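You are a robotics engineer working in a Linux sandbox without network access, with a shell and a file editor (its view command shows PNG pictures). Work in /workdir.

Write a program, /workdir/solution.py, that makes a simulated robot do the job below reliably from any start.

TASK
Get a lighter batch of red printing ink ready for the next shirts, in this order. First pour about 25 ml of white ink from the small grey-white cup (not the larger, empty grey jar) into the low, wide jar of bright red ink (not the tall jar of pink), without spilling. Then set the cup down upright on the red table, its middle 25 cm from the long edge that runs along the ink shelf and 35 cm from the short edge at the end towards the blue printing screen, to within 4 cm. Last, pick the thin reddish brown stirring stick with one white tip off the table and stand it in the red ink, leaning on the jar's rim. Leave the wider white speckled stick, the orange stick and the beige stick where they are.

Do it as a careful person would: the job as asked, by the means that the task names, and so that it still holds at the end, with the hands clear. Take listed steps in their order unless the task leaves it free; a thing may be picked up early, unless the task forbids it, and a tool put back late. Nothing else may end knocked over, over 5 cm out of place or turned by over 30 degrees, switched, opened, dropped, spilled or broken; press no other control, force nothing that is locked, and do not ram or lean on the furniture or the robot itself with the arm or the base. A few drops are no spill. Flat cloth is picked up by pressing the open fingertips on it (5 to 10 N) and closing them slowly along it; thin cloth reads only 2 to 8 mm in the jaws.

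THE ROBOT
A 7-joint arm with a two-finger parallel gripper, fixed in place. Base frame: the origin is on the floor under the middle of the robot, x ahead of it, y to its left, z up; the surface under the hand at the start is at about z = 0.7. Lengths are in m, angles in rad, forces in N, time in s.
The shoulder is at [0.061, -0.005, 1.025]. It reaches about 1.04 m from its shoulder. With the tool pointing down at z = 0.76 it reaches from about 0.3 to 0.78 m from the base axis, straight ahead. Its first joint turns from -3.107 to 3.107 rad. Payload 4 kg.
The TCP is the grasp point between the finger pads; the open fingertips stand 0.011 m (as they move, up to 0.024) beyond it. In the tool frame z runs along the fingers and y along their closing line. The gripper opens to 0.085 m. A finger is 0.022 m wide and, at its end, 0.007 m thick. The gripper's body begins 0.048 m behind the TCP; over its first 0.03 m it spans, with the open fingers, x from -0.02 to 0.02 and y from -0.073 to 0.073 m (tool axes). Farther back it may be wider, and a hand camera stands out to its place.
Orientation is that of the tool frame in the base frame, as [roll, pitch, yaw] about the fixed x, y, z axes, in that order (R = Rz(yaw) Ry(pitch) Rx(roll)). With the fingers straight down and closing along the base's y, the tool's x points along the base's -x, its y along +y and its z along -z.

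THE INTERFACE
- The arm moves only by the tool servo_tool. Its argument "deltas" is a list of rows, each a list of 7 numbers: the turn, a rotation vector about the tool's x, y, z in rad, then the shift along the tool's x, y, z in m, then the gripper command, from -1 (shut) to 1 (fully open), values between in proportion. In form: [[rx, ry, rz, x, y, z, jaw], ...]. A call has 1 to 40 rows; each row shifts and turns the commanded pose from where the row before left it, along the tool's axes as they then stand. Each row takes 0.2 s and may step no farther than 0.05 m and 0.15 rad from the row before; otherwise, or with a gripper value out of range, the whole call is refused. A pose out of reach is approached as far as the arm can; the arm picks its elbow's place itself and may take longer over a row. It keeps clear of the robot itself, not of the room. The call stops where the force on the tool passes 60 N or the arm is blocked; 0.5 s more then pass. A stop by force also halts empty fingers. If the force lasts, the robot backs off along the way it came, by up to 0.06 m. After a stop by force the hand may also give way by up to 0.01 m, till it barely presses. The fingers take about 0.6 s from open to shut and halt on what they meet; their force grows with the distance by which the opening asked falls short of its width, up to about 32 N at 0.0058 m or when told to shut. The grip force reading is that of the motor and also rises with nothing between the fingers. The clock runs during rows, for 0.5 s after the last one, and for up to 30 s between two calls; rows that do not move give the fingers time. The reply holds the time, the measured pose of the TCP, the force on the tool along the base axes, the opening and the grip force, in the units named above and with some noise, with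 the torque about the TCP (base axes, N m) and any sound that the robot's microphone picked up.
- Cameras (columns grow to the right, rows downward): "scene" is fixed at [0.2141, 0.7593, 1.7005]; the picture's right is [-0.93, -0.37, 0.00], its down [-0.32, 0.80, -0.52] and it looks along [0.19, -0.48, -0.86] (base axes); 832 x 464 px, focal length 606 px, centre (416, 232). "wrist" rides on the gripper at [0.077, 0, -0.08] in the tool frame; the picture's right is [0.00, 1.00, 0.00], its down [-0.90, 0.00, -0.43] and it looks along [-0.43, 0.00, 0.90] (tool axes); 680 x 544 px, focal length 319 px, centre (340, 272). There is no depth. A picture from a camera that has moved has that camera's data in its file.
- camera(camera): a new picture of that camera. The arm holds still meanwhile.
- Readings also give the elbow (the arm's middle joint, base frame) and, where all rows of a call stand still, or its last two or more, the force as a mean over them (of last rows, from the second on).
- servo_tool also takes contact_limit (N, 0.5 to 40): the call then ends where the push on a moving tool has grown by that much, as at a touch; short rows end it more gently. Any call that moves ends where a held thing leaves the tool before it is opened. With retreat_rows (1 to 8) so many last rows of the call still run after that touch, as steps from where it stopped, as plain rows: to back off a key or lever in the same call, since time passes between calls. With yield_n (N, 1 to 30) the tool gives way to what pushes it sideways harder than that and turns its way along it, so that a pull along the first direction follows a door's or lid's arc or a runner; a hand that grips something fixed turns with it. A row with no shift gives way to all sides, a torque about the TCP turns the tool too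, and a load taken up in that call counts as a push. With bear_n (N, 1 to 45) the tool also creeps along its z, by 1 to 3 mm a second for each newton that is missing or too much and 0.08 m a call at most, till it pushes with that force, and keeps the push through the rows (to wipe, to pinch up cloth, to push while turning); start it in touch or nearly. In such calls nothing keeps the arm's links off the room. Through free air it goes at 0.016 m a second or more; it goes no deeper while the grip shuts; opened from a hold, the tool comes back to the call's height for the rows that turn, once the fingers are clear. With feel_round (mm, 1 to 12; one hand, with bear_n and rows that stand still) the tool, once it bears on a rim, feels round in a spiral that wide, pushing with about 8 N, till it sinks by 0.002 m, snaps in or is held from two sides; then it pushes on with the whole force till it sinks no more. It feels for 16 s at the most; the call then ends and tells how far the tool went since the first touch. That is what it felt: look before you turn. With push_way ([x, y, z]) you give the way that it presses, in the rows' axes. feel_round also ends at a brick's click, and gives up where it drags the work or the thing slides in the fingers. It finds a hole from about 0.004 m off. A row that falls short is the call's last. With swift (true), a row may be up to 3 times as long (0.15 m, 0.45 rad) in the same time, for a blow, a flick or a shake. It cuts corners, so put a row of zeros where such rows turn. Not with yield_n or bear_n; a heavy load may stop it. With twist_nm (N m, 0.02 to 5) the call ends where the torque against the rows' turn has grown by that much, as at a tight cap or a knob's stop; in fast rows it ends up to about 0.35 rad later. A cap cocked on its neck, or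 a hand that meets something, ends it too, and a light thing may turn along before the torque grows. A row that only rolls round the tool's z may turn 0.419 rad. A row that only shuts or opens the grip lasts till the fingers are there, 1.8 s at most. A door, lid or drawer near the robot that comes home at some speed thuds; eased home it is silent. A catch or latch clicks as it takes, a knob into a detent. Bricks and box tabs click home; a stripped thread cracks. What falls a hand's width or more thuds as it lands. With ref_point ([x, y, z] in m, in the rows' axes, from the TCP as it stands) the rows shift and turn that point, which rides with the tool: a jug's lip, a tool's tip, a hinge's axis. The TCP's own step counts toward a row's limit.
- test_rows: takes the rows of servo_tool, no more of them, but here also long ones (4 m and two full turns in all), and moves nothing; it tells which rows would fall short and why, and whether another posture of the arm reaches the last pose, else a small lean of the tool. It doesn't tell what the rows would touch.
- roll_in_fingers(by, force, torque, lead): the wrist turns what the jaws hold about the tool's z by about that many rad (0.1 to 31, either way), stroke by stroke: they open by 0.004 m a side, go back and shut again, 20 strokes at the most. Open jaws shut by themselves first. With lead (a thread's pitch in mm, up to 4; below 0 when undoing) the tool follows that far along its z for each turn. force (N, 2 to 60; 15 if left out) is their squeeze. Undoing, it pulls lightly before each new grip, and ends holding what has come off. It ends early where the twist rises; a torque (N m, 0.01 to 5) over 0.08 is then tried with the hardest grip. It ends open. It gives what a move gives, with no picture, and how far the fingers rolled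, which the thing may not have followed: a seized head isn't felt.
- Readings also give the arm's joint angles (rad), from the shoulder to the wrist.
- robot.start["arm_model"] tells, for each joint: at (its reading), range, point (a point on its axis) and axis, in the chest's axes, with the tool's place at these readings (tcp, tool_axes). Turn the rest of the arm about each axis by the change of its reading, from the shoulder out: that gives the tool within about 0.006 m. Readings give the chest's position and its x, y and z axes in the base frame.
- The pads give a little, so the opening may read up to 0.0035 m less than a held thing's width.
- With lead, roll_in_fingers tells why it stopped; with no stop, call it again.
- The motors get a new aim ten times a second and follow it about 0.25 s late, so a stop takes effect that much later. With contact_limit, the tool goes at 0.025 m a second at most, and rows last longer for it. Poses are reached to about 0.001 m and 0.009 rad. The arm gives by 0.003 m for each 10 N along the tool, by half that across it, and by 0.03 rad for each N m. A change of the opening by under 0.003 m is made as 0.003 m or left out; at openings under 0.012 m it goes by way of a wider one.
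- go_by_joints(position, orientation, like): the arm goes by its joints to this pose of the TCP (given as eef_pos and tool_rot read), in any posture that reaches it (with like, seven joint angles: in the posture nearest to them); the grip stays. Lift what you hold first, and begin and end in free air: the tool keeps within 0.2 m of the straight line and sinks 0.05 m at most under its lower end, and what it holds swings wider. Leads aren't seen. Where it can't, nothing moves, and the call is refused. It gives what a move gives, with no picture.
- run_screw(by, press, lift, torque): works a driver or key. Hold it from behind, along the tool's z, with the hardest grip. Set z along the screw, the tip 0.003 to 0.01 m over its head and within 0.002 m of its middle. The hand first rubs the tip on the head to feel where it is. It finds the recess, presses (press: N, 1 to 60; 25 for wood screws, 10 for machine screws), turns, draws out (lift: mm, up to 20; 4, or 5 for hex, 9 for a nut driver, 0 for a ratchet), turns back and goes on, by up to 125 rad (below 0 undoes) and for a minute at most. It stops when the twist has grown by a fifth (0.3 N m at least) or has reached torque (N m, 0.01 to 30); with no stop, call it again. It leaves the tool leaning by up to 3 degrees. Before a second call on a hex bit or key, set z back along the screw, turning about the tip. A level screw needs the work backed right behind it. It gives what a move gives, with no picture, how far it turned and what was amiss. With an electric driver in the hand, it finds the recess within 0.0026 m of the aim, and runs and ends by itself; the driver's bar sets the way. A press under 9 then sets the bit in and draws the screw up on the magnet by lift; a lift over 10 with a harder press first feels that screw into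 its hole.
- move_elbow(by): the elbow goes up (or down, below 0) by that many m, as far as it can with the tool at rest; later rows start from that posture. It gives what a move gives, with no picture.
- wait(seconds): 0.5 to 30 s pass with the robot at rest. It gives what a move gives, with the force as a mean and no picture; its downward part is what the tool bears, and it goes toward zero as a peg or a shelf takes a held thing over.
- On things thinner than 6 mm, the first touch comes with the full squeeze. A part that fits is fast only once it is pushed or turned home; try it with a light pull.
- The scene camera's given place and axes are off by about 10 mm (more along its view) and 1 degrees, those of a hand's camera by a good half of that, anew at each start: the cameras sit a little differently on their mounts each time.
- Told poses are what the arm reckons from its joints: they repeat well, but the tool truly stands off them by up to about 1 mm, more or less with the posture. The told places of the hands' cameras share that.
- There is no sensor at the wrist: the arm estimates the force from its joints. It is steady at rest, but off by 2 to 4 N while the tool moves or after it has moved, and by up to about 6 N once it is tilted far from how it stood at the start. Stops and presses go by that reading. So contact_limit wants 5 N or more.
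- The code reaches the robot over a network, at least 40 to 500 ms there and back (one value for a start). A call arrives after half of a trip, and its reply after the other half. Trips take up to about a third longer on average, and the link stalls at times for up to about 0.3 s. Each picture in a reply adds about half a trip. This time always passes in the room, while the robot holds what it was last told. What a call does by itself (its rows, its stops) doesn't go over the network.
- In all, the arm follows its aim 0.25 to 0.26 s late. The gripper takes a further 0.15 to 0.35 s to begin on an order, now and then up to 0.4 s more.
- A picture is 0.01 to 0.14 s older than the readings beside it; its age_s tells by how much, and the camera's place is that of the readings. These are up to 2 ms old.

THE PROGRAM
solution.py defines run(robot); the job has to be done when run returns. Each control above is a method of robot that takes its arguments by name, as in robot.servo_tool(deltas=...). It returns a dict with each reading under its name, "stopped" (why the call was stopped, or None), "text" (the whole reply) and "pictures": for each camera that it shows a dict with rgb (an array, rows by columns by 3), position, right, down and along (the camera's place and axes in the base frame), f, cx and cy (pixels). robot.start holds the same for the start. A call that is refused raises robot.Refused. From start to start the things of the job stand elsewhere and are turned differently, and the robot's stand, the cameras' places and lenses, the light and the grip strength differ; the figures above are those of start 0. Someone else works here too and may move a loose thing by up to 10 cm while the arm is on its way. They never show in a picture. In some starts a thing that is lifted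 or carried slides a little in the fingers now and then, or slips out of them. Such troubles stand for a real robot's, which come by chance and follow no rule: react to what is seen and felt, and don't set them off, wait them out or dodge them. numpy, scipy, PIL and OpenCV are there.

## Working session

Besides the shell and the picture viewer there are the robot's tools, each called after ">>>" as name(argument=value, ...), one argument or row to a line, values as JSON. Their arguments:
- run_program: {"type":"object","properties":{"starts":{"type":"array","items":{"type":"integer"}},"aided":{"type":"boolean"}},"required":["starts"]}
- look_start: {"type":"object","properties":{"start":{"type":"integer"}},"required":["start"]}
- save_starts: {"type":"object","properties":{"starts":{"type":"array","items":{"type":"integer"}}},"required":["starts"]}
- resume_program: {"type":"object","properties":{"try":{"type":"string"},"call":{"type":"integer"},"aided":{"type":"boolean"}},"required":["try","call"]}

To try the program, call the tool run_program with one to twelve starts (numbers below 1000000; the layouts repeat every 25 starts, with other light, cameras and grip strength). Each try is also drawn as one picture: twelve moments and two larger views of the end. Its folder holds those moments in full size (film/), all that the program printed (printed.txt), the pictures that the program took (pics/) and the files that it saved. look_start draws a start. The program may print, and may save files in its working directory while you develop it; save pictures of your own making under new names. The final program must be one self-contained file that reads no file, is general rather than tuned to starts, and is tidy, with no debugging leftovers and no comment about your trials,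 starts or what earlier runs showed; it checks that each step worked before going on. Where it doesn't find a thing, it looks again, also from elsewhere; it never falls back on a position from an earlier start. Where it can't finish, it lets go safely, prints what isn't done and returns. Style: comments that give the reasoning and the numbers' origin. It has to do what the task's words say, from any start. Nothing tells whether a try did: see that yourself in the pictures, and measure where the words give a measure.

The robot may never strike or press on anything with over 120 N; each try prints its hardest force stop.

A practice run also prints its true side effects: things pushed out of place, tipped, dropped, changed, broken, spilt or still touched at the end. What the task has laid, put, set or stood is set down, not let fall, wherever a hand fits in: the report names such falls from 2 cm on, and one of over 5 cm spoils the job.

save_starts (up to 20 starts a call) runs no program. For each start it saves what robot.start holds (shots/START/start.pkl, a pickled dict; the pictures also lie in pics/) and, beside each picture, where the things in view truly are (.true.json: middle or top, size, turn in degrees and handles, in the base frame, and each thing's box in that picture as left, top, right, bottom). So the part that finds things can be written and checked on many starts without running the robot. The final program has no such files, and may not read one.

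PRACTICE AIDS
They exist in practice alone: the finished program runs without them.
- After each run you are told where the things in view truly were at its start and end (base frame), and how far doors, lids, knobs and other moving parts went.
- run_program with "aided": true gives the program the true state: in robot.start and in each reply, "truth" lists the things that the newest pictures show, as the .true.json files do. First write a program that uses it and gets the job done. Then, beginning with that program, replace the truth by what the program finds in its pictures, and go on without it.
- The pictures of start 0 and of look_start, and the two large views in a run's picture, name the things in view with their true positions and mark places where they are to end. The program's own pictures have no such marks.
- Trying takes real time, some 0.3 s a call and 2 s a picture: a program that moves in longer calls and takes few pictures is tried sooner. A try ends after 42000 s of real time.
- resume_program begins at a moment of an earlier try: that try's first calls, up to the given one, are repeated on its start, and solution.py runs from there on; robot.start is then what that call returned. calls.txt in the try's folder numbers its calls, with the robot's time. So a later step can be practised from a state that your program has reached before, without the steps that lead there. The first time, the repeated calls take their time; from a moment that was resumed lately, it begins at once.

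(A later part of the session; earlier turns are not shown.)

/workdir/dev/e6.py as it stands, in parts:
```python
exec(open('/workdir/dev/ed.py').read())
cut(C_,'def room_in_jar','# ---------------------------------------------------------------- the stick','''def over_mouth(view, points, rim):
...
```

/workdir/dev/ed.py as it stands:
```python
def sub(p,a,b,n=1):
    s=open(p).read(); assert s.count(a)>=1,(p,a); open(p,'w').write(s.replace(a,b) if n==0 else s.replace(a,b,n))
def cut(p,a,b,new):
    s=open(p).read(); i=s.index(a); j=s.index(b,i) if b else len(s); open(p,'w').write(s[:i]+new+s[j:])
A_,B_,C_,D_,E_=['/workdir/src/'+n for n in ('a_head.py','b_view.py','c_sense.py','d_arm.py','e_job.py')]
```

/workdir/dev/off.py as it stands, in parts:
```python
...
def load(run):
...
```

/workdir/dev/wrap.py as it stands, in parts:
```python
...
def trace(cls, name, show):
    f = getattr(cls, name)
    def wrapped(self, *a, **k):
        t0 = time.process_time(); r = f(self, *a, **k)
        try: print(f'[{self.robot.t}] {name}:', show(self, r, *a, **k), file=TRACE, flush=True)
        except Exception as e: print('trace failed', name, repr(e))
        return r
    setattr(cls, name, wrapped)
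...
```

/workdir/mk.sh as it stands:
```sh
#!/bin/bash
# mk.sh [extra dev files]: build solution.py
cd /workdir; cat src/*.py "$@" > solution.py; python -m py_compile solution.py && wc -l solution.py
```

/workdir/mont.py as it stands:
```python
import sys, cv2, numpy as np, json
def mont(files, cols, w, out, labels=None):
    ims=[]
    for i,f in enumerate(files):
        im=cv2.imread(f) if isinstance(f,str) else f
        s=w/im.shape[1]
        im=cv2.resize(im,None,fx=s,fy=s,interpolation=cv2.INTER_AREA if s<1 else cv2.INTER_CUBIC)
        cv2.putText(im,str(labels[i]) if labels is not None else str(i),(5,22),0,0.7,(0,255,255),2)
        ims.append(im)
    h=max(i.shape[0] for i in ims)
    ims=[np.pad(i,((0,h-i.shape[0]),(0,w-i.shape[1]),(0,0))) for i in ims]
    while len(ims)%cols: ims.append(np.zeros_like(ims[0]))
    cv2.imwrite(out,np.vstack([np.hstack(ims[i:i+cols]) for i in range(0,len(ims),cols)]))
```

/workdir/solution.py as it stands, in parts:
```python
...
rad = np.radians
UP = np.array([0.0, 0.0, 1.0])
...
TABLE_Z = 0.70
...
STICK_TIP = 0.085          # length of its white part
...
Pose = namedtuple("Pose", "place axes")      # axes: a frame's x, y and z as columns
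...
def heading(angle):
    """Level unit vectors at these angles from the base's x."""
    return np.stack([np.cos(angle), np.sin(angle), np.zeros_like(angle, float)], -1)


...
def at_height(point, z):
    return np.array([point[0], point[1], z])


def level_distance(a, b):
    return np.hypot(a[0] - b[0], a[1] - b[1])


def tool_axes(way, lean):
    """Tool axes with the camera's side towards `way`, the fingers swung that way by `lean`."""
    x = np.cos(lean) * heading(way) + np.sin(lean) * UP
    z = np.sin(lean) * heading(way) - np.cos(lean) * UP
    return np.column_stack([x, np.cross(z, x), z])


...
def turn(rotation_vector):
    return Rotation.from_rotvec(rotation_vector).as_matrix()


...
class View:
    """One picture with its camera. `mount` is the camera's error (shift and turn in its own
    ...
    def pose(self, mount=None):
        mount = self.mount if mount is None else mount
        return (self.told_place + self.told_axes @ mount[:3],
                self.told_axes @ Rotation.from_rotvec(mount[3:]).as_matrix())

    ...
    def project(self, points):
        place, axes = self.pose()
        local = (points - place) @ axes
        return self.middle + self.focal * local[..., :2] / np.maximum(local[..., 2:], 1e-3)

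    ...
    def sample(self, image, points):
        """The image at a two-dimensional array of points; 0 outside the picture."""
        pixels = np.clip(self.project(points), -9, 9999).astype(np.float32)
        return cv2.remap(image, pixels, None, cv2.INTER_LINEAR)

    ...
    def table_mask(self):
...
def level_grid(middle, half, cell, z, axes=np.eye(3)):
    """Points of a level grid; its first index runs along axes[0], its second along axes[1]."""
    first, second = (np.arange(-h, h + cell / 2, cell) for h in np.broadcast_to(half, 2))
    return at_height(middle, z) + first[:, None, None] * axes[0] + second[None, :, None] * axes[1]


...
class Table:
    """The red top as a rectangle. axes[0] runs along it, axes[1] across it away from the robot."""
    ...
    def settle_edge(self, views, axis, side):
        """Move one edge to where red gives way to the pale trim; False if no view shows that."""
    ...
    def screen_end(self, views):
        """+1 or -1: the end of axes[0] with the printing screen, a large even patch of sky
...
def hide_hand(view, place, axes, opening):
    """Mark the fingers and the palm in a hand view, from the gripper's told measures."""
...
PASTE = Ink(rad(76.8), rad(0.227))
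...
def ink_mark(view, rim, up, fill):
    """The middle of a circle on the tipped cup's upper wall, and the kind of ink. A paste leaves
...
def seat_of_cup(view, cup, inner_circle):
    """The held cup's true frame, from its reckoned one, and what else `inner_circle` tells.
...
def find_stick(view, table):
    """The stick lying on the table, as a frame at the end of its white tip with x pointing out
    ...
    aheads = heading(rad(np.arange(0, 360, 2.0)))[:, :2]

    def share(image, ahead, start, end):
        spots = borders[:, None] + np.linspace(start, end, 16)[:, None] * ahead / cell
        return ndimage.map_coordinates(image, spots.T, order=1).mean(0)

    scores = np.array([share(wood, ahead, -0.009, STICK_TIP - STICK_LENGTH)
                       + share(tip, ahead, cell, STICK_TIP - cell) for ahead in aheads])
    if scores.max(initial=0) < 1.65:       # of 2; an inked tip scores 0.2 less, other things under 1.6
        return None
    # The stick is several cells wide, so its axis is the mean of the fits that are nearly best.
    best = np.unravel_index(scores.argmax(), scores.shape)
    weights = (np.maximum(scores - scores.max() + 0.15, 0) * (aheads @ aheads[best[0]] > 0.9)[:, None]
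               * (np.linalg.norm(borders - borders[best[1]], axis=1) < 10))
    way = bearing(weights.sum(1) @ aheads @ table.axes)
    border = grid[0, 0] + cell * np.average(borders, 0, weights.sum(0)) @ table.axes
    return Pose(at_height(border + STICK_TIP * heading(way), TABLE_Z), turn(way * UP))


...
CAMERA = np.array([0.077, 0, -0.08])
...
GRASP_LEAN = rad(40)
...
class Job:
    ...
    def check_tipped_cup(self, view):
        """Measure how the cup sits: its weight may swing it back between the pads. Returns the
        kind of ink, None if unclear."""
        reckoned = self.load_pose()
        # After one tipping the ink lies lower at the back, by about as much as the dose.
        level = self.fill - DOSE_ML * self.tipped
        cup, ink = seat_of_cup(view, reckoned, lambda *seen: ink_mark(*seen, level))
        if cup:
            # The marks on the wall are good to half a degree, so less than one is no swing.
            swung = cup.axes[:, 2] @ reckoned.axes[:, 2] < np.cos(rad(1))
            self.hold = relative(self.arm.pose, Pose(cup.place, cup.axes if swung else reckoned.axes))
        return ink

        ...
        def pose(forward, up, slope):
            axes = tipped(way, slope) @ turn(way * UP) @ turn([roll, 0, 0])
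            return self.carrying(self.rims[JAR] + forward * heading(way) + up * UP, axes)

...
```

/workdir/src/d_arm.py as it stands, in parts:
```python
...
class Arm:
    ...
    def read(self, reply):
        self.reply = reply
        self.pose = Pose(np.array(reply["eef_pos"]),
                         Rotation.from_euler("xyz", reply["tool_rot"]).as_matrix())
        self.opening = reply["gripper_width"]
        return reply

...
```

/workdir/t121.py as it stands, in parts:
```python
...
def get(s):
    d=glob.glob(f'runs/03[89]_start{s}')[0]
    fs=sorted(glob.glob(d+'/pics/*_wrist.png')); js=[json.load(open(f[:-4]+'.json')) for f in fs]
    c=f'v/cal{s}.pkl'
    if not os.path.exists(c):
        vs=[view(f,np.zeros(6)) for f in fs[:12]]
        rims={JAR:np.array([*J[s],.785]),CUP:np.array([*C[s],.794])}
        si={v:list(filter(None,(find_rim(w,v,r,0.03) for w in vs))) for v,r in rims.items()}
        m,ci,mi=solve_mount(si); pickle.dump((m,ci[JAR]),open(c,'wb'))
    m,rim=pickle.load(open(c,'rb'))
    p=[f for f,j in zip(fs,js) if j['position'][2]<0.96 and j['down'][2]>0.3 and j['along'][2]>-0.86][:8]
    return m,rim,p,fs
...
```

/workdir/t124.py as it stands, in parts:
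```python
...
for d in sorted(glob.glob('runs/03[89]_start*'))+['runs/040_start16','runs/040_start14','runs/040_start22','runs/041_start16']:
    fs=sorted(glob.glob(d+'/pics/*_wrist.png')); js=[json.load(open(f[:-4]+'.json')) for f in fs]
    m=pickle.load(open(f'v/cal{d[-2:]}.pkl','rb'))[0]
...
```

>>> run_program(
  starts=[213,214,215,216,217,218,219,220,221,222,223,224],
  aided=true,
)

```text
start 213: the program ran to its end; ended at 174 s after 86 calls; force stops 0; side effects: spilled 25 ml or g; white cup is still touched; something was spilt; picture: runs/045_start213/film.png
truly, at the start (base frame, m): white mixing cup middle [0.265, 0.705, 0.747], turned 54.0 degrees; red ink jar middle [0.517, 0.572, 0.743], turned 76.0 degrees; folding table top [0.474, 0.474, 0.7], turned -45.0 degrees; stirring stick middle [0.546, 0.249, 0.702], turned -45.0 degrees
truly, at the end (base frame, m): white mixing cup middle [0.481, 0.602, 0.849], turned 83.0 degrees; red ink jar middle [0.517, 0.572, 0.743], turned 76.0 degrees; folding table top [0.474, 0.474, 0.7], turned -45.0 degrees; stirring stick middle [0.546, 0.249, 0.702], turned -45.0 degrees; pink jar middle [0.54, 0.761, 0.778], turned -45.0 degrees; stirring stick middle [0.637, 0.719, 0.811], turned 179.0 degrees; green jar middle [0.636, 0.703, 0.78], turned -45.0 degrees; blue jar middle [0.737, 0.66, 0.778], turned -45.0 degrees; empty grey jar middle [0.338, 0.854, 0.766], turned -45.0 degrees; stirring stick middle [0.775, 0.554, 0.757], turned -86.0 degrees; paper sheet middle [0.186, 0.571, 0.7], its own corners [[0.096, 0.491, 0.7], [0.246, 0.467, 0.7], [0.275, 0.651, 0.7], [0.125, 0.674, 0.7]], 100% lying open; sponge middle [0.167, 0.571, 0.718]; yellow mixing cup middle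 [0.818, 0.558, 0.729], turned -45.0 degrees; oil pouch middle [0.809, 0.339, 0.802], turned -45.0 degrees
truly, parts that move: sprayer trigger turns from 0 (shut) to 20 (open) degrees: -0 at the start, -0 to -0 on the way, -0 at the end
Setback: the arm did not get there (stopped in row 11: the held thing left the tool; the commanded pose is now the measured one).
fill 109.5 aim 82.6 tilt 82.2 true 82 dt 13.4 paste [109.2, 81.7, 39.4, 29.4, 15.3]
after None
end at 173.4 calls 84 low elbow 1.1761

start 214: the program ran to its end; ended at 129 s after 69 calls; force stops 0; side effects: spilled 26 ml or g; white cup is still touched; something was spilt; picture: runs/045_start214/film.png
truly, at the start (base frame, m): white mixing cup middle [0.529, 0.577, 0.747], turned 54.0 degrees; red ink jar middle [0.591, 0.467, 0.743], turned 44.0 degrees; folding table top [0.544, 0.403, 0.7], turned -45.0 degrees; stirring stick middle [0.617, 0.179, 0.702], turned -45.0 degrees
truly, at the end (base frame, m): white mixing cup middle [0.622, 0.434, 0.848], turned 54.0 degrees; red ink jar middle [0.591, 0.467, 0.743], turned 44.0 degrees; folding table top [0.544, 0.403, 0.7], turned -45.0 degrees; stirring stick middle [0.617, 0.179, 0.702], turned -45.0 degrees; stirring stick middle [0.707, 0.648, 0.811], turned 179.0 degrees; green jar middle [0.707, 0.632, 0.78], turned -45.0 degrees; stirring stick middle [0.846, 0.484, 0.757], turned -86.0 degrees; blue jar middle [0.808, 0.589, 0.778], turned -45.0 degrees; pink jar middle [0.611, 0.69, 0.778], turned -45.0 degrees; yellow mixing cup middle [0.889, 0.488, 0.729], turned -45.0 degrees; oil pouch middle [0.88, 0.269, 0.802], turned -45.0 degrees; paper sheet middle [0.256, 0.5, 0.7], its own corners [[0.167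, 0.42, 0.7], [0.317, 0.396, 0.7], [0.346, 0.58, 0.7], [0.196, 0.604, 0.7]], 100% lying open; orange jar middle [1.022, 0.397, 0.763], turned -45.0 degrees; sponge middle [0.238, 0.5, 0.718]; empty grey jar middle [0.408, 0.784, 0.766], turned -45.0 degrees
fill 119.3 aim 80.4 tilt 80.2 true 80 dt 12.9 paste [91.9, 58.1, 47.3, 27.4, 18.5, 19.2]
after None
end at 128.4 calls 68 low elbow 1.158

start 215: the program ran to its end; ended at 135 s after 69 calls; force stops 0; side effects: spilled 30 ml or g; white cup is still touched; something was spilt; picture: runs/045_start215/film.png
truly, at the start (base frame, m): white mixing cup middle [0.366, 0.366, 0.747], turned -26.0 degrees; red ink jar middle [0.469, 0.543, 0.743], turned 123.0 degrees; folding table top [0.474, 0.403, 0.7], turned -45.0 degrees; stirring stick middle [0.546, 0.179, 0.702], turned -45.0 degrees; sponge middle [0.167, 0.5, 0.718]; paper sheet middle [0.186, 0.5, 0.7], its own corners [[0.096, 0.42, 0.7], [0.246, 0.396, 0.7], [0.275, 0.58, 0.7], [0.125, 0.604, 0.7]], 100% lying open
truly, at the end (base frame, m): white mixing cup middle [0.506, 0.517, 0.85], turned -22.0 degrees; red ink jar middle [0.469, 0.543, 0.743], turned 123.0 degrees; folding table top [0.474, 0.403, 0.7], turned -45.0 degrees; stirring stick middle [0.546, 0.179, 0.702], turned -45.0 degrees; stirring stick middle [0.637, 0.648, 0.811], turned 179.0 degrees; green jar middle [0.636, 0.632, 0.78], turned -45.0 degrees; pink jar middle [0.54, 0.69, 0.778], turned -45.0 degrees; blue jar middle [0.737, 0.589, 0.778], turned -45.0 degrees; stirring stick middle [0.775, 0.484, 0.757], turned -86.0 degrees; empty grey jar middle [0.338, 0.784, 0.766], turned -45.0 degrees; yellow mixing cup middle [0.818, 0.488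, 0.729], turned -45.0 degrees; paper sheet middle [0.186, 0.5, 0.7], its own corners [[0.096, 0.42, 0.7], [0.246, 0.396, 0.7], [0.275, 0.58, 0.7], [0.125, 0.604, 0.7]], 100% lying open; sponge middle [0.167, 0.5, 0.718]; oil pouch middle [0.809, 0.269, 0.802], turned -45.0 degrees
fill 119.0 aim 73.2 tilt 73.0 true 73 dt 11.0 runny []
after 97.98115372774724
end at 133.8 calls 68 low elbow 1.1782

start 216: the program ran to its end; ended at 142 s after 67 calls; force stops 0; side effects: spilled 26 ml or g; white cup is still touched; something was spilt; picture: runs/045_start216/film.png
truly, at the start (base frame, m): white mixing cup middle [0.263, 0.296, 0.747], turned -152.0 degrees; red ink jar middle [0.353, 0.513, 0.743], turned 63.0 degrees; folding table top [0.403, 0.333, 0.7], turned -45.0 degrees; stirring stick middle [0.475, 0.108, 0.702], turned -45.0 degrees; red jar top [0.353, 0.514, 0.704], turned 63.0 degrees; sponge middle [0.097, 0.429, 0.718]; paper sheet middle [0.115, 0.429, 0.7], its own corners [[0.026, 0.349, 0.7], [0.176, 0.326, 0.7], [0.205, 0.509, 0.7], [0.055, 0.533, 0.7]], 100% lying open; open mixing tub middle [0.01, 0.612, 0.748], turned -45.0 degrees; empty grey jar middle [0.267, 0.713, 0.766], turned -45.0 degrees; pink jar middle [0.469, 0.62, 0.778], turned -45.0 degrees
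truly, at the end (base frame, m): white mixing cup middle [0.396, 0.498, 0.85], turned -115.0 degrees; red ink jar middle [0.353, 0.514, 0.743], turned 63.0 degrees; folding table top [0.403, 0.333, 0.7], turned -45.0 degrees; stirring stick middle [0.475, 0.108, 0.702], turned -45.0 degrees; pink jar middle [0.469, 0.62, 0.778], turned -45.0 degrees; stirring stick middle [0.566, 0.577, 0.811], turned 179.0 degrees; green jar middle [0.565, 0.562, 0.78], turned -45.0 degrees; empty grey jar middle [0.267, 0.713, 0.766], turned -45.0 degrees; blue jar middle [0.667, 0.519, 0.778], turned -45.0 degrees; paper sheet middle [0.115, 0.429, 0.7], its own corners [[0.026, 0.349, 0.7], [0.176, 0.326, 0.7], [0.205, 0.509, 0.7], [0.055, 0.533, 0.7]], 100% lying open; stirring stick middle [0.704, 0.413, 0.757], turned -86.0 degrees; sponge middle [0.097, 0.429, 0.718]; yellow mixing cup middle [0.747, 0.417, 0.729], turned -45.0 degrees; open mixing tub middle [0.01, 0.612, 0.748], turned -45.0 degrees
fill 143.7 aim 74.8 tilt 75.1 true 75 dt 11.9 paste [83.8, 54.5, 39.6, 27.4, 17.0]
after None
end at 141.8 calls 66 low elbow 1.115

start 217: the program ran to its end; ended at 144 s after 67 calls; force stops 0; side effects: spilled 26 ml or g; white cup is still touched; something was spilt; picture: runs/045_start217/film.png
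truly, at the start (base frame, m): white mixing cup middle [0.244, 0.554, 0.747], turned 30.0 degrees; red ink jar middle [0.437, 0.44, 0.743], turned -145.0 degrees; folding table top [0.368, 0.368, 0.7], turned -45.0 degrees; stirring stick middle [0.44, 0.143, 0.702], turned -45.0 degrees; red jar top [0.437, 0.44, 0.704], turned -145.0 degrees; oil pouch middle [0.703, 0.233, 0.802], turned -45.0 degrees
truly, at the end (base frame, m): white mixing cup middle [0.475, 0.418, 0.85], turned 19.0 degrees; red ink jar middle [0.437, 0.44, 0.743], turned -145.0 degrees; folding table top [0.368, 0.368, 0.7], turned -45.0 degrees; stirring stick middle [0.44, 0.143, 0.702], turned -45.0 degrees; stirring stick middle [0.531, 0.613, 0.811], turned 179.0 degrees; green jar middle [0.53, 0.597, 0.78], turned -45.0 degrees; stirring stick middle [0.669, 0.448, 0.757], turned -86.0 degrees; blue jar middle [0.631, 0.554, 0.778], turned -45.0 degrees; pink jar middle [0.434, 0.655, 0.778], turned -45.0 degrees; yellow mixing cup middle [0.712, 0.452, 0.729], turned -45.0 degrees; oil pouch middle [0.703, 0.233, 0.802], turned -45.0 degrees; orange jar middle [0.845, 0.362, 0.763], turned -45.0 degrees; empty grey jar middle [0.232, 0.748, 0.766], turned -45.0 degrees; paper sheet middle [0.08, 0.465, 0.7], its own corners [[-0.01, 0.385, 0.7], [0.14, 0.361, 0.7], [0.169, 0.545, 0.7], [0.019, 0.568, 0.7]], 100% lying open; sponge middle [0.061, 0.465, 0.718]
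truly, parts that move: sprayer trigger turns from 0 (shut) to 20 (open) degrees: -0 at the start, -0 to -0 on the way, -0 at the end
fill 129.7 aim 78.0 tilt 78.1 true 78 dt 12.0 paste [107.5, 68.0, 49.8, 30.8, 23.3]
after None
end at 143.8 calls 66 low elbow 1.154

start 218: the program ran to its end; ended at 130 s after 77 calls; force stops 0; side effects: spilled 25 ml or g; white cup is still touched; something was spilt; picture: runs/045_start218/film.png
truly, at the start (base frame, m): white mixing cup middle [0.365, 0.482, 0.747], turned -125.0 degrees; red ink jar middle [0.57, 0.341, 0.743], turned -50.0 degrees; folding table top [0.544, 0.262, 0.7], turned -45.0 degrees; stirring stick middle [0.617, 0.037, 0.702], turned -45.0 degrees; open mixing tub middle [0.152, 0.541, 0.748], turned -45.0 degrees; sponge middle [0.238, 0.359, 0.718]; paper sheet middle [0.257, 0.359, 0.7], its own corners [[0.167, 0.279, 0.7], [0.317, 0.255, 0.7], [0.346, 0.439, 0.7], [0.196, 0.462, 0.7]], 100% lying open; flat stick middle [0.067, 0.517, 0.702], turned 46.0 degrees; empty grey jar middle [0.408, 0.642, 0.766], turned -45.0 degrees; spray head middle [0.24, 0.821, 0.788], turned -45.0 degrees
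truly, at the end (base frame, m): white mixing cup middle [0.603, 0.311, 0.851], turned -170.0 degrees; red ink jar middle [0.57, 0.341, 0.743], turned -50.0 degrees; folding table top [0.544, 0.262, 0.7], turned -45.0 degrees; stirring stick middle [0.617, 0.037, 0.702], turned -45.0 degrees; stirring stick middle [0.707, 0.507, 0.811], turned 179.0 degrees; green jar middle [0.707, 0.491, 0.78], turned -45.0 degrees; pink jar middle [0.611, 0.549, 0.778], turned -45.0 degrees; blue jar middle [0.808, 0.448, 0.778], turned -45.0 degrees; stirring stick middle [0.846, 0.342, 0.757], turned -86.0 degrees; yellow mixing cup middle [0.889, 0.346, 0.729], turned -45.0 degrees; oil pouch middle [0.88, 0.127, 0.802], turned -45.0 degrees; paper sheet middle [0.257, 0.359, 0.7], its own corners [[0.167, 0.279, 0.7], [0.317, 0.255, 0.7], [0.346, 0.439, 0.7], [0.196, 0.462, 0.7]], 100% lying open; sponge middle [0.238, 0.359, 0.718]; empty grey jar middle [0.408, 0.642, 0.766], turned -45.0 degrees; orange jar middle [1.022, 0.256, 0.763], turned -45.0 degrees
fill 118.2 aim 80.6 tilt 80.7 true 81 dt 15.8 paste [63.7, 0.2, 64.5, 76.7, 46.9, 38.5, 24.4, 21.0, 14.5, 7.4]
after None
end at 129.5 calls 76 low elbow 1.1789

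start 219: the program ran to its end; ended at 124 s after 72 calls; force stops 0; side effects: spilled 25 ml or g; white cup is still touched; something was spilt; picture: runs/045_start219/film.png
truly, at the start (base frame, m): white mixing cup middle [0.269, 0.756, 0.747], turned 137.0 degrees; red ink jar middle [0.519, 0.552, 0.743], turned 22.0 degrees; folding table top [0.474, 0.474, 0.7], turned -45.0 degrees; stirring stick middle [0.546, 0.249, 0.702], turned -45.0 degrees; sponge middle [0.167, 0.571, 0.718]; paper sheet middle [0.186, 0.571, 0.7], its own corners [[0.096, 0.491, 0.7], [0.246, 0.467, 0.7], [0.275, 0.651, 0.7], [0.125, 0.674, 0.7]], 100% lying open; open mixing tub middle [0.081, 0.753, 0.748], turned -45.0 degrees; flat stick middle [-0.003, 0.729, 0.702], turned 46.0 degrees
truly, at the end (base frame, m): white mixing cup middle [0.553, 0.525, 0.85], turned 74.0 degrees; red ink jar middle [0.519, 0.552, 0.743], turned 22.0 degrees; folding table top [0.474, 0.474, 0.7], turned -45.0 degrees; stirring stick middle [0.546, 0.249, 0.702], turned -45.0 degrees; stirring stick middle [0.637, 0.719, 0.811], turned 179.0 degrees; green jar middle [0.636, 0.703, 0.78], turned -45.0 degrees; blue jar middle [0.737, 0.66, 0.778], turned -45.0 degrees; stirring stick middle [0.775, 0.554, 0.757], turned -86.0 degrees; pink jar middle [0.54, 0.761, 0.778], turned -45.0 degrees; yellow mixing cup middle [0.818, 0.558, 0.729], turned -45.0 degrees; oil pouch middle [0.809, 0.339, 0.802], turned -45.0 degrees; paper sheet middle [0.186, 0.571, 0.7], its own corners [[0.096, 0.491, 0.7], [0.246, 0.467, 0.7], [0.275, 0.651, 0.7], [0.125, 0.674, 0.7]], 100% lying open; empty grey jar middle [0.338, 0.854, 0.766], turned -45.0 degrees; orange jar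 middle [0.951, 0.468, 0.763], turned -45.0 degrees; sponge middle [0.167, 0.571, 0.718]
truly, parts that move: sprayer trigger turns from 0 (shut) to 20 (open) degrees: -0 at the start, -0 to -0 on the way, -0 at the end
fill 142.9 aim 75.0 tilt 75.0 true 75 dt 12.1 paste [86.1, 56.8, 43.6, 29.5, 18.1, 20.3, 10.8]
after None
end at 124.2 calls 70 low elbow 1.221

start 220: the program ran to its end; ended at 131 s after 69 calls; force stops 0; side effects: spilled 25 ml or g; white cup is still touched; something was spilt; picture: runs/045_start220/film.png
truly, at the start (base frame, m): white mixing cup middle [0.378, 0.514, 0.747], turned 57.0 degrees; red ink jar middle [0.414, 0.349, 0.743], turned 138.0 degrees; stirring stick middle [0.475, 0.108, 0.702], turned -45.0 degrees; red jar top [0.414, 0.349, 0.704], turned 138.0 degrees; oil pouch middle [0.739, 0.198, 0.802], turned -45.0 degrees
truly, at the end (base frame, m): white mixing cup middle [0.446, 0.318, 0.85], turned 23.0 degrees; red ink jar middle [0.414, 0.349, 0.743], turned 138.0 degrees; stirring stick middle [0.475, 0.108, 0.702], turned -45.0 degrees; green jar middle [0.565, 0.562, 0.78], turned -45.0 degrees; stirring stick middle [0.566, 0.577, 0.811], turned 179.0 degrees; stirring stick middle [0.704, 0.413, 0.757], turned -86.0 degrees; blue jar middle [0.667, 0.519, 0.778], turned -45.0 degrees; pink jar middle [0.469, 0.62, 0.778], turned -45.0 degrees; oil pouch middle [0.739, 0.198, 0.802], turned -45.0 degrees; yellow mixing cup middle [0.747, 0.417, 0.729], turned -45.0 degrees; paper sheet middle [0.115, 0.429, 0.7], its own corners [[0.026, 0.349, 0.7], [0.176, 0.326, 0.7], [0.205, 0.509, 0.7], [0.055, 0.533, 0.7]], 100% lying open; sponge middle [0.097, 0.429, 0.718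]; empty grey jar middle [0.267, 0.713, 0.766], turned -45.0 degrees
fill 130.1 aim 77.9 tilt 78.1 true 78 dt 10.9 paste [114.6, 66.7, 48.2, 26.0, 25.9, 9.8]
after None
end at 130.5 calls 68 low elbow 1.184

start 221: the program ran to its end; ended at 164 s after 65 calls; force stops 0; side effects: spilled 25 ml or g; white cup is still touched; something was spilt; picture: runs/045_start221/film.png
truly, at the start (base frame, m): white mixing cup middle [0.513, 0.143, 0.747], turned -166.0 degrees; red ink jar middle [0.5, 0.0, 0.743], turned -90.0 degrees; folding table top [0.47, 0.0, 0.7], turned -90.0 degrees; stirring stick middle [0.362, -0.21, 0.702], turned -90.0 degrees; red jar top [0.5, 0.0, 0.704], turned -90.0 degrees; stirring stick middle [0.758, 0.057, 0.811], turned 134.0 degrees
truly, at the end (base frame, m): white mixing cup middle [0.497, 0.044, 0.85], turned -91.0 degrees; red ink jar middle [0.5, 0.0, 0.743], turned -90.0 degrees; stirring stick middle [0.362, -0.21, 0.702], turned -90.0 degrees; red jar top [0.5, 0.0, 0.704], turned -90.0 degrees; stirring stick middle [0.758, 0.057, 0.811], turned 134.0 degrees; pink jar middle [0.72, 0.156, 0.778], turned -90.0 degrees; green jar middle [0.747, 0.047, 0.78], turned -90.0 degrees; blue jar middle [0.788, -0.055, 0.778], turned -90.0 degrees; paper sheet middle [0.335, 0.272, 0.7], its own corners [[0.215, 0.279, 0.7], [0.304, 0.156, 0.7], [0.455, 0.265, 0.7], [0.366, 0.388, 0.7]], 100% lying open; stirring stick middle [0.74, -0.156, 0.757], turned -131.0 degrees; sponge middle [0.322, 0.285, 0.718]; empty grey jar middle [0.643, 0.365, 0.766], turned -90.0 degrees; yellow mixing cup middle [0.773, -0.184, 0.729], turned -90.0 degrees; oil pouch middle [0.612, -0.333, 0.802], turned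 -90.0 degrees
fill 150.0 aim 73.4 tilt 72.9 true 73 dt 14.6 paste [68.8, 43.8, 30.5, 29.0]
after None
end at 162.7 calls 64 low elbow 1.2182

start 222: the program ran to its end; ended at 136 s after 69 calls; force stops 0; side effects: spilled 24 ml or g; white cup is still touched; something was spilt; picture: runs/045_start222/film.png
truly, at the start (base frame, m): white mixing cup middle [0.321, 0.405, 0.747], turned -59.0 degrees; red ink jar middle [0.51, 0.398, 0.743], turned -135.0 degrees; stirring stick middle [0.582, 0.143, 0.702], turned -45.0 degrees; red jar top [0.51, 0.398, 0.704], turned -135.0 degrees
truly, at the end (base frame, m): white mixing cup middle [0.547, 0.371, 0.849], turned -66.0 degrees; red ink jar middle [0.51, 0.398, 0.743], turned -135.0 degrees; stirring stick middle [0.582, 0.143, 0.702], turned -45.0 degrees; green jar middle [0.672, 0.597, 0.78], turned -45.0 degrees; stirring stick middle [0.672, 0.613, 0.811], turned 179.0 degrees; stirring stick middle [0.81, 0.448, 0.757], turned -86.0 degrees; pink jar middle [0.575, 0.655, 0.778], turned -45.0 degrees; blue jar middle [0.773, 0.554, 0.778], turned -45.0 degrees; oil pouch middle [0.845, 0.233, 0.802], turned -45.0 degrees; yellow mixing cup middle [0.853, 0.452, 0.729], turned -45.0 degrees; paper sheet middle [0.221, 0.465, 0.7], its own corners [[0.132, 0.385, 0.7], [0.282, 0.361, 0.7], [0.311, 0.545, 0.7], [0.161, 0.568, 0.7]], 100% lying open; sponge middle [0.203, 0.465, 0.718]; empty grey jar middle [0.373, 0.748, 0.766], turned -45.0 degrees
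fill 119.0 aim 73.2 tilt 72.8 true 73 dt 10.9 runny []
after 98.3102221743931
end at 135.2 calls 68 low elbow 1.1771

start 223: the program ran to its end; ended at 166 s after 97 calls; force stops 0; side effects: spilled 25 ml or g; white cup is still touched; something was spilt; picture: runs/045_start223/film.png
truly, at the start (base frame, m): white mixing cup middle [0.479, 0.514, 0.747], turned -145.0 degrees; red ink jar middle [0.566, 0.424, 0.743], turned -45.0 degrees; folding table top [0.544, 0.403, 0.7], turned -45.0 degrees; stirring stick middle [0.617, 0.179, 0.702], turned -45.0 degrees; red jar top [0.566, 0.424, 0.704], turned -45.0 degrees
truly, at the end (base frame, m): white mixing cup middle [0.597, 0.389, 0.85], turned -138.0 degrees; red ink jar middle [0.566, 0.424, 0.743], turned -45.0 degrees; stirring stick middle [0.617, 0.179, 0.702], turned -45.0 degrees; green jar middle [0.707, 0.632, 0.78], turned -45.0 degrees; stirring stick middle [0.707, 0.648, 0.811], turned 179.0 degrees; stirring stick middle [0.846, 0.484, 0.757], turned -86.0 degrees; blue jar middle [0.808, 0.589, 0.778], turned -45.0 degrees; pink jar middle [0.611, 0.69, 0.778], turned -45.0 degrees; oil pouch middle [0.88, 0.269, 0.802], turned -45.0 degrees; yellow mixing cup middle [0.889, 0.488, 0.729], turned -45.0 degrees; paper sheet middle [0.256, 0.5, 0.7], its own corners [[0.167, 0.42, 0.7], [0.317, 0.396, 0.7], [0.346, 0.58, 0.7], [0.196, 0.604, 0.7]], 100% lying open; sponge middle [0.238, 0.5, 0.718]; orange jar middle [1.022, 0.397, 0.763], turned -45.0 degrees
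Setback: the cup does not sit in the fingers as it should.
fill 130.7 aim 77.8 tilt 77.5 true 77 dt 12.1 paste [116.7, 54.9, 39.5, 29.8, 20.7, 13.2, 15.4]
after None
end at 166.1 calls 95 low elbow 1.179

start 224: the program ran to its end; ended at 127 s after 72 calls; force stops 0; side effects: spilled 23 ml or g; white cup is still touched; something was spilt; picture: runs/045_start224/film.png
truly, at the start (base frame, m): white mixing cup middle [0.583, 0.452, 0.747], turned 60.0 degrees; red ink jar middle [0.402, 0.489, 0.743], turned 143.0 degrees; folding table top [0.474, 0.332, 0.7], turned -45.0 degrees; stirring stick middle [0.546, 0.108, 0.702], turned -45.0 degrees; red jar top [0.402, 0.489, 0.704], turned 143.0 degrees; sponge middle [0.168, 0.429, 0.718]; paper sheet middle [0.186, 0.429, 0.7], its own corners [[0.096, 0.349, 0.7], [0.246, 0.325, 0.7], [0.276, 0.509, 0.7], [0.125, 0.533, 0.7]], 100% lying open; open mixing tub middle [0.081, 0.612, 0.748], turned -45.0 degrees; empty grey jar middle [0.338, 0.713, 0.766], turned -45.0 degrees
truly, at the end (base frame, m): white mixing cup middle [0.446, 0.479, 0.85], turned 46.0 degrees; red ink jar middle [0.402, 0.489, 0.743], turned 143.0 degrees; folding table top [0.474, 0.332, 0.7], turned -45.0 degrees; stirring stick middle [0.546, 0.108, 0.702], turned -45.0 degrees; pink jar middle [0.54, 0.619, 0.778], turned -45.0 degrees; stirring stick middle [0.637, 0.577, 0.811], turned 179.0 degrees; green jar middle [0.636, 0.561, 0.78], turned -45.0 degrees; empty grey jar middle [0.338, 0.713, 0.766], turned -45.0 degrees; paper sheet middle [0.186, 0.429, 0.7], its own corners [[0.096, 0.349, 0.7], [0.246, 0.325, 0.7], [0.276, 0.509, 0.7], [0.125, 0.533, 0.7]], 100% lying open;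 blue jar middle [0.738, 0.518, 0.778], turned -45.0 degrees; sponge middle [0.168, 0.429, 0.718]; stirring stick middle [0.775, 0.413, 0.757], turned -86.0 degrees; open mixing tub middle [0.081, 0.612, 0.748], turned -45.0 degrees; yellow mixing cup middle [0.818, 0.416, 0.729], turned -45.0 degrees
fill 116.2 aim 81.1 tilt 81.1 true 81 dt 11.7 paste [110.7, 74.0, 43.3, 27.4, 20.7, 11.6, 16.9]
after None
end at 127.3 calls 70 low elbow 1.0621
```

```bash
cd /workdir && python3 - <<'EOF'
import re,glob
for d in sorted(glob.glob('runs/045_*'))+sorted(glob.glob('runs/03[34]_*')):
    L=re.findall(r"check_tipped_cup: \((\S+), 'tilt', ([\d.]+), 'true', (\w+)",open(d+'/trace.txt').read())
    print(d[5:],' '.join(f"{k[1] if k!='None' else '-'}{float(a)-float(b):+.1f}" for k,a,b in L if b!='None'))
EOF
grep -n "check_cup" runs/045_start223/trace.txt | head -5; ls -la runs/045_start223 runs/044_start16 | grep log; df -h /workdir | tail -1
```

```text
045_start213 p+0.3 p+0.4 p+0.4 p+0.6 p+0.6 p+0.5
045_start214 p-0.1 p-0.3 p+0.5 p+0.2 p+0.5 p+0.4 p+0.4
045_start215 r-0.0 r-0.3 r+0.3 r-0.1 r+0.2 r-0.4
045_start216 p-0.1 p-0.3 p-0.2 p-0.4 p+0.2 p-0.5
045_start217 p-0.1 p-0.3 p-0.1 p+0.0 p+0.1 p-0.1
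045_start218 p+0.8 p-0.5 p+0.5 p-0.3 p-0.4 p-0.4 p-0.4 p-0.0 p+0.4 p+0.4 p-0.0
045_start219 p-0.0 p+0.5 p+0.3 p-0.3 p+0.0 p-0.0 p+0.2 p-0.3
045_start220 p-0.3 p-0.2 p+0.5 p+0.3 p+0.4 p+0.1 p+0.1
045_start221 p+0.8 p+0.9 p+0.5 p+1.1 p+0.2
045_start222 r+0.3 r+0.5 r+0.2 r+0.5 r+0.3 r+0.1
045_start223 p-0.2 p-0.2 p+0.5 p-0.1 p-0.2 p-0.3 p-0.0 p-0.1
045_start224 p+0.1 p+0.3 p+0.2 p-0.1 p+0.3 p-0.2 p+0.0 p+0.0
033_start53 
033_start54 
033_start75 
033_start76 
033_start77 
033_start80 
033_start81 
033_start82 
033_start84 
033_start85 
033_start86 
033_start87 
034_start200 p-0.5 p-0.3 p-0.1 p-0.2
034_start201 p-0.8 p-1.0 p-0.2 p-0.2
034_start202 p-0.1 p-0.5 p-0.4 p-0.4
034_start203 p-0.4 p-0.5 p-0.3 p+0.1
034_start204 p-0.1 p-0.3 p-0.0 p-0.0
034_start205 p+0.1 p+0.3 p+0.6 p+0.0
034_start206 p-0.1 p-0.9 p-1.1 p-0.9
034_start207 p-0.0 p-0.1 p+0.2 p-0.0
034_start208 p-0.1 p+0.2 p+0.0 p+0.2
034_start209 p-0.0 p+0.1 p+0.3 p-0.2
034_start210 p-0.2 p+0.2 p+0.1 p+0.6
034_start211 r+0.0 r+0.2 r+0.1 r+0.1
18:[86.3] check_cup: ('hold', [-0.3, 1.6, -19.4], 'ml', 130.8, 'w', 0.0792, 21.8, ([-0.2, -2.3, -1.8], 0))
19:[93.1] stop in take_cup/check_cup/put_back/feel: stopped in row 4: the force on the tool changed by as much a [0.4775, 0.5143, 0.8016]
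24:[124.4] check_cup: ('hold', [-0.4, 1.2, -18.8], 'ml', 130.9, 'w', 0.0789, 22.0, ([-1.0, -1.7, -1.7], 0))
25:[127.7] check_cup: ('hold', [-0.5, 1.7, -18.7], 'ml', 130.7, 'w', 0.0789, 22.0, ([-0.7, -2.0, -1.4], 0))
27:[130.3] check_cup: ('hold', [-0.4, 1.5, -19.1], 'ml', 130.8, 'w', 0.0789, 21.5, ([-0.9, -1.7, -1.7], 0))
-rw-r--r--   1 agent agent 16756618 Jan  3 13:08 log.pkl
-rw-r--r--   1 agent agent 45850985 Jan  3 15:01 log.pkl
/dev/vda        252G  7.0G   75G   9% /
```

```bash
cd /workdir && ./mk.sh && cat > t125.py <<'EOF'
import glob,pickle,re,ast
exec(open('solution.py').read())
for d in sorted(glob.glob('runs/045_*')):
    tr=open(d+'/trace.txt').read()
    m=re.findall(r"'mount', (\[.*?\]), (\[.*?\])",tr)[-1]; mount=np.r_[np.array(ast.literal_eval(m[0]))/1e3,rad(ast.literal_eval(m[1]))]
    fill=float(re.findall(r"'fill', ([\d.]+)",tr)[-1])
    try: log=pickle.load(open(d+'/log.pkl','rb'))
    except Exception as e: print(d,e); continue
    out=[];t0=None
    for tag,r in log:
        if 'tool_rot' in r: pose=Pose(np.array(r['eef_pos']),Rotation.from_euler('xyz',r['tool_rot']).as_matrix()); t=r['t']
        if 'watch_pour' in tag and 'wrist' in (r.get('pictures') or {}):
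            t0=t0 or t
            if t-t0<10: continue
            cax=pose.axes@tool_axes(0,GRASP_LEAN).T
            cup,ink=seat_of_cup(View(r['pictures']['wrist'],mount),Pose(pose.place+0.021*cax[:,2],cax),lambda *s: ink_mark(*s,fill))
            true=[x for x in r['truth'] if x['name']=='white mixing cup'][0]['tilt']
            out.append(f"{t-t0:.0f}s:{'p' if ink is PASTE else 'r' if ink else '-'}{np.degrees(np.arccos(cup.axes[2,2]))-true:+.0f}" if cup else 'x')
    print(d[-3:],' '.join(out))
EOF
python3 t125.py
```

```text
1464 solution.py
213 12s:p+0 13s:p+0 18s:p-1 23s:r+0 27s:r+0 32s:r+0
214 11s:p+0 13s:p+0 18s:p+0 22s:r+0 26s:r-0 30s:r-0
215 11s:r+0 16s:r+0 20s:r+0 24s:r+1 28s:r+0
216 10s:p-1 12s:p-0 17s:p-0 21s:r-0 25s:r+0 30s:r-0
217 10s:p-0 12s:p+0 17s:p-0 21s:r+1 26s:r-0 30s:r+0
218 11s:p-0 12s:p+0 13s:p+0 15s:p-0 16s:p-0 20s:--3 24s:r-0 28s:r+0 32s:r+1
219 11s:p-1 12s:p-0 17s:p-0 21s:--0 25s:r-0 29s:r-0
220 11s:p+0 15s:p+1 19s:--3 23s:r-0 27s:r-0
221 12s:p+0 15s:p+0 20s:--5 25s:r-0 29s:r+0 34s:r+1
222 11s:r-0 16s:r+0 20s:r-1 24s:r-1 28s:r-0
223 11s:p-0 12s:p+0 16s:p+1 20s:--1 24s:r+1 28s:r-0
224 10s:p-0 12s:p-0 16s:p-0 20s:--1 24s:r-1 28s:r-0
```

```bash
cd /workdir && cat > t126.py <<'EOF'
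import glob,json,sys,pickle
src=open('solution.py').read().replace("    if scores.max(initial=0) < 1.65:","    SC.append(scores.max(initial=0))\n    if scores.max(initial=0) < 1.65:")
SC=[]; exec(src)
from mont import mont
def view(f,m):
    j=json.load(open(f[:-4]+'.json')); j['rgb']=cv2.imread(f)[...,::-1]; v=View(j,m)
    ax=v.told_axes@np.linalg.inv(Rotation.from_matrix(np.column_stack([[0,1,0],[-.9026,0,-.4305],[-.4305,0,.9026]])).as_matrix())
    hide_hand(v,v.told_place-ax@CAMERA,ax,0.085); return v
S={13:(.546,.249),14:(.617,.179),15:(.546,.179),16:(.476,.108),17:(.44,.143),18:(.617,.037),19:(.546,.249),20:(.475,.108),21:(.362,-.21),22:(.582,.143),23:(.617,.179),24:(.546,.108)}
ims=[];lab=[]
for s in S:
    d=glob.glob(f'runs/03[89]_start{s}')[0]; m=pickle.load(open(f'v/cal{s}.pkl','rb'))[0]
    fs=sorted(glob.glob(d+'/pics/*_wrist.png')); vs=[]
    for f in fs:
        v=view(f,m)
        if v.told_place[2]<1.05 and vs: break
        vs.append(v)
    tb=Table(vs); end=tb.screen_end(vs); tb.settle_edge(vs,0,end or -1); tb.settle_edge(vs,1,1)
    out=[]
    for v in vs:
        st=find_stick(v,tb)
        if st:
            mid=st.place-.1075*st.axes[:,0]; bad=level_distance(mid,S[s])>0.03
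            out.append(f"{SC[-1]:.2f}"+(f"BAD{np.round((mid-tb.middle)@tb.axes.T,3)}" if bad else ''))
            if bad:
                im=v.rgb[...,::-1].astype(np.uint8).copy()
                for p,c in ((st.place,(255,255,0)),(st.place-.215*st.axes[:,0],(0,255,0))): cv2.circle(im,tuple(v.project(p).astype(int).tolist()),7,c,2)
                ims.append(im); lab.append(s)
    print(s,np.round(tb.half,3),' '.join(out))
if ims: mont(ims,3,560,'v/m.png',lab)
EOF
python3 t126.py
```

```text
13 [0.591 0.307] 1.94 1.94 1.88
14 [0.591 0.307] 1.94 1.94 1.93 1.94
15 [0.592 0.31 ] 1.94 1.80BAD[-0.007 -0.017] 1.88 1.71BAD[-0.055  0.314] 1.92 1.88 1.92
16 [0.593 0.309] 1.94 1.94 1.89BAD[-0.091  0.315] 1.94 1.94 1.67BAD[-0.137  0.122] 1.94
17 [0.591 0.309] 1.93 1.94 1.87
18 [0.591 0.308] 1.94 1.94 1.67 1.94
19 [0.592 0.309] 1.94 1.94 1.94 1.87
20 [0.594 0.31 ] 1.94 1.94 2.00BAD[-0.094  0.318]
21 [0.593 0.308] 1.94 1.93 1.88
22 [0.592 0.309] 1.94 1.76BAD[-0.432  0.291] 1.94 1.94 1.94 1.94
23 [0.594 0.309] 1.93 1.94 1.94
24 [0.59  0.308] 1.94 1.69 1.94
```

View /workdir/v/m.png

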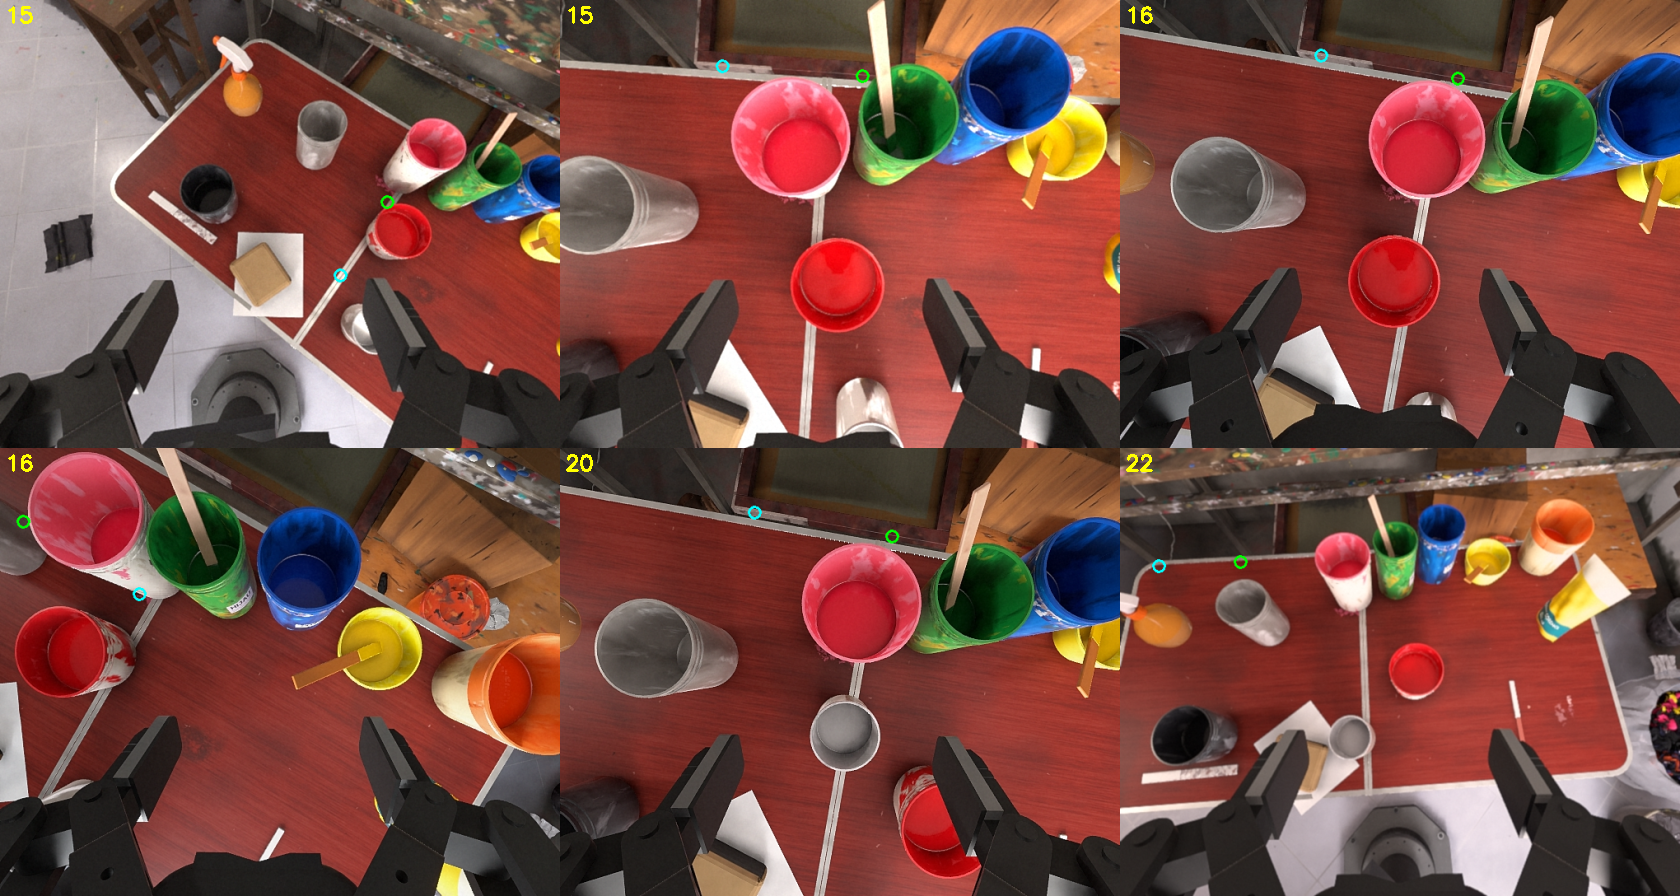

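```bash
cd /workdir && python3 - <<'EOF'
exec(open('dev/ed.py').read())
sub(E_,'''            # The marks on the wall are good to half a degree, so less than one is no swing.
            swung = cup.axes''','''            # The marks on the wall are good to half a degree, so less than one is no swing.
            # A film that is running off gives no clear mark, and no swing is taken from it.
            swung = ink and cup.axes''')
sub(C_,'''    return Pose(at_height(border + STICK_TIP * heading(way), TABLE_Z), turn(way * UP))
''','''    # The table's trim and the outlines of jars can look the same, but lack red top on both sides.
    sides = level_grid(border, (0.084, 0.012), 0.024, TABLE_Z, turn(way * UP).T)
    if np.mean(view.sample(view.table_mask(), sides).min(1) > 0.5) < 1 / 3:
        return None
    return Pose(at_height(border + STICK_TIP * heading(way), TABLE_Z), turn(way * UP))
''')
sub(C_,"# of 2; an inked tip scores 0.2 less, other things under 1.6","# of 2; an inked tip scores 0.2 less than a white one")
EOF
./mk.sh && python3 t126.py; sed -n '/def check_tipped_cup/,/def cup_down_poses/p' solution.py; sed -n '/^def ink_change/,/^def white_share/p' solution.py
```

```text
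1469 solution.py
13 [0.591 0.307] 1.94 1.94 1.88
14 [0.591 0.307] 1.94 1.94 1.93 1.94
15 [0.592 0.31 ] 1.94 1.80BAD[-0.007 -0.017] 1.88 1.92 1.88 1.92
16 [0.593 0.309] 1.94 1.94 1.94 1.94 1.94
17 [0.591 0.309] 1.93 1.94 1.87
18 [0.591 0.308] 1.94 1.94 1.67 1.94
19 [0.592 0.309] 1.94 1.94 1.94 1.87
20 [0.594 0.31 ] 1.94 1.94
21 [0.593 0.308] 1.94 1.93 1.88
22 [0.592 0.309] 1.94 1.94 1.94 1.94 1.94
23 [0.594 0.309] 1.93 1.94 1.94
24 [0.59  0.308] 1.94 1.69 1.94
    def check_tipped_cup(self, view):
        """Measure how the cup sits: its weight may swing it back between the pads. Returns the
        kind of ink, None if unclear."""
        reckoned = self.load_pose()
        # After one tipping the ink lies lower at the back, by about as much as the dose.
        level = self.fill - DOSE_ML * self.tipped
        cup, ink = seat_of_cup(view, reckoned, lambda *seen: ink_mark(*seen, level))
        if cup:
            # The marks on the wall are good to half a degree, so less than one is no swing.
            # A film that is running off gives no clear mark, and no swing is taken from it.
            swung = ink and cup.axes[:, 2] @ reckoned.axes[:, 2] < np.cos(rad(1))
            self.hold = relative(self.arm.pose, Pose(cup.place, cup.axes if swung else reckoned.axes))
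        return ink

    def drain(self, plan, tilt, ink):
        """Hold the cup at this tilt until ink has run for DRAIN_TIME; False if it hardly would.
        A paste that rests behind the lip sets, so at first the cup is rocked back a little after
        each look. If it sets all the same, the clock stops until a wider rock has started it."""
        self.tip(plan, tilt - rad(1.5))
        view, moving, ran, flowed = self.watch_pour(), True, False, 0
        for rock in [ROCK] * 3 + [0] * 13:
            since, was_moving, before = self.arm.reply["t"], moving, view
            self.check_tipped_cup(view)
            self.tip(plan, tilt - (rock if moving else 2 * ROCK), tilt)
            view = self.watch_pour()
            moving = ink is RUNNY or ink_change(before, view, self.load_pose()) > 0.003
            # Unless it sinks into the red, the dose spreads over a tenth of the jar's mouth.
            ran |= ink_runs_over(view, self.load_pose()) or white_share(view, self.rims[JAR]) > 0.035
            if ran and moving and was_moving:
                flowed += self.arm.reply["t"] - since
            if flowed > DRAIN_TIME:
                break
        return flowed > DRAIN_TIME / 2

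    def shed(self, plan, tilt):
        """A few ml cling to the outside of the lip, and would creep down to the cup's foot and on
        to the table. A paste flows only while it is kept moving, so they are rocked off over the jar."""
        for _ in range(4):
            self.tip(plan, *np.tile(tilt - SHED, 4))
            self.watch_pour()

    def pour(self):
        """The tilt alone decides how much stays in the cup, so a second go does not double the dose."""
        if self.poured:
            return
        if self.cup_hangs_low():
            self.put_back()
        if self.load is not CUP:
            self.take_cup()
        plan = self.reach_jar()
        if not self.fill:
            raise Retry("the white ink's level cannot be made out")
        keep = self.fill - DOSE_ML
        try:
            self.tip(plan, LOOK_TILT)
            ink = self.check_tipped_cup(self.watch_pour()) or self.check_tipped_cup(self.watch_pour()) or PASTE
            if self.cup_hangs_low():
                raise Retry("the cup has slid too far down in the fingers")
            tilt = ink.tilt + ink.per_ml * (110 - keep) + self.steeper[ink]
            self.poured = self.drain(plan, tilt, ink)
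            self.shed(plan, tilt)
        finally:
            self.tipped = True
            self.tip(plan, 0)
        short = 0 if self.poured else DOSE_ML / 2
        if ink is RUNNY:
            # It lies level again at once, and can be measured to about 5 ml.
            self.arm.wait(2)
            short = (self.check_cup() or keep + short) - keep
        self.poured = short < 8
        if not self.poured:
            self.steeper[ink] += ink.per_ml * (short - 3)
            raise Retry("too little ink has run out")

    def cup_down_poses(self, spot, way):
def ink_change(before, after, cup):
    """The share of the held cup's mouth that has changed between two pictures. Grain and shifting
    light alter the brightness there by under 15 %; a moving edge of ink alters it by 50 %."""
    rim = cup.place + CUP.radius * heading(RIM_IN_SIGHT) @ cup.axes.T
    mouth = cv2.fillConvexPoly(np.zeros_like(after.open), after.project(rim).astype(np.int32), 1) > 0
    old, new = (np.log(cv2.GaussianBlur(view.rgb.mean(-1), (0, 0), 1.5)[mouth] + 20)
                for view in (before, after))
    return np.mean(abs(new - old - np.median(new - old)) > 0.15)


def white_share(view, rim):
```

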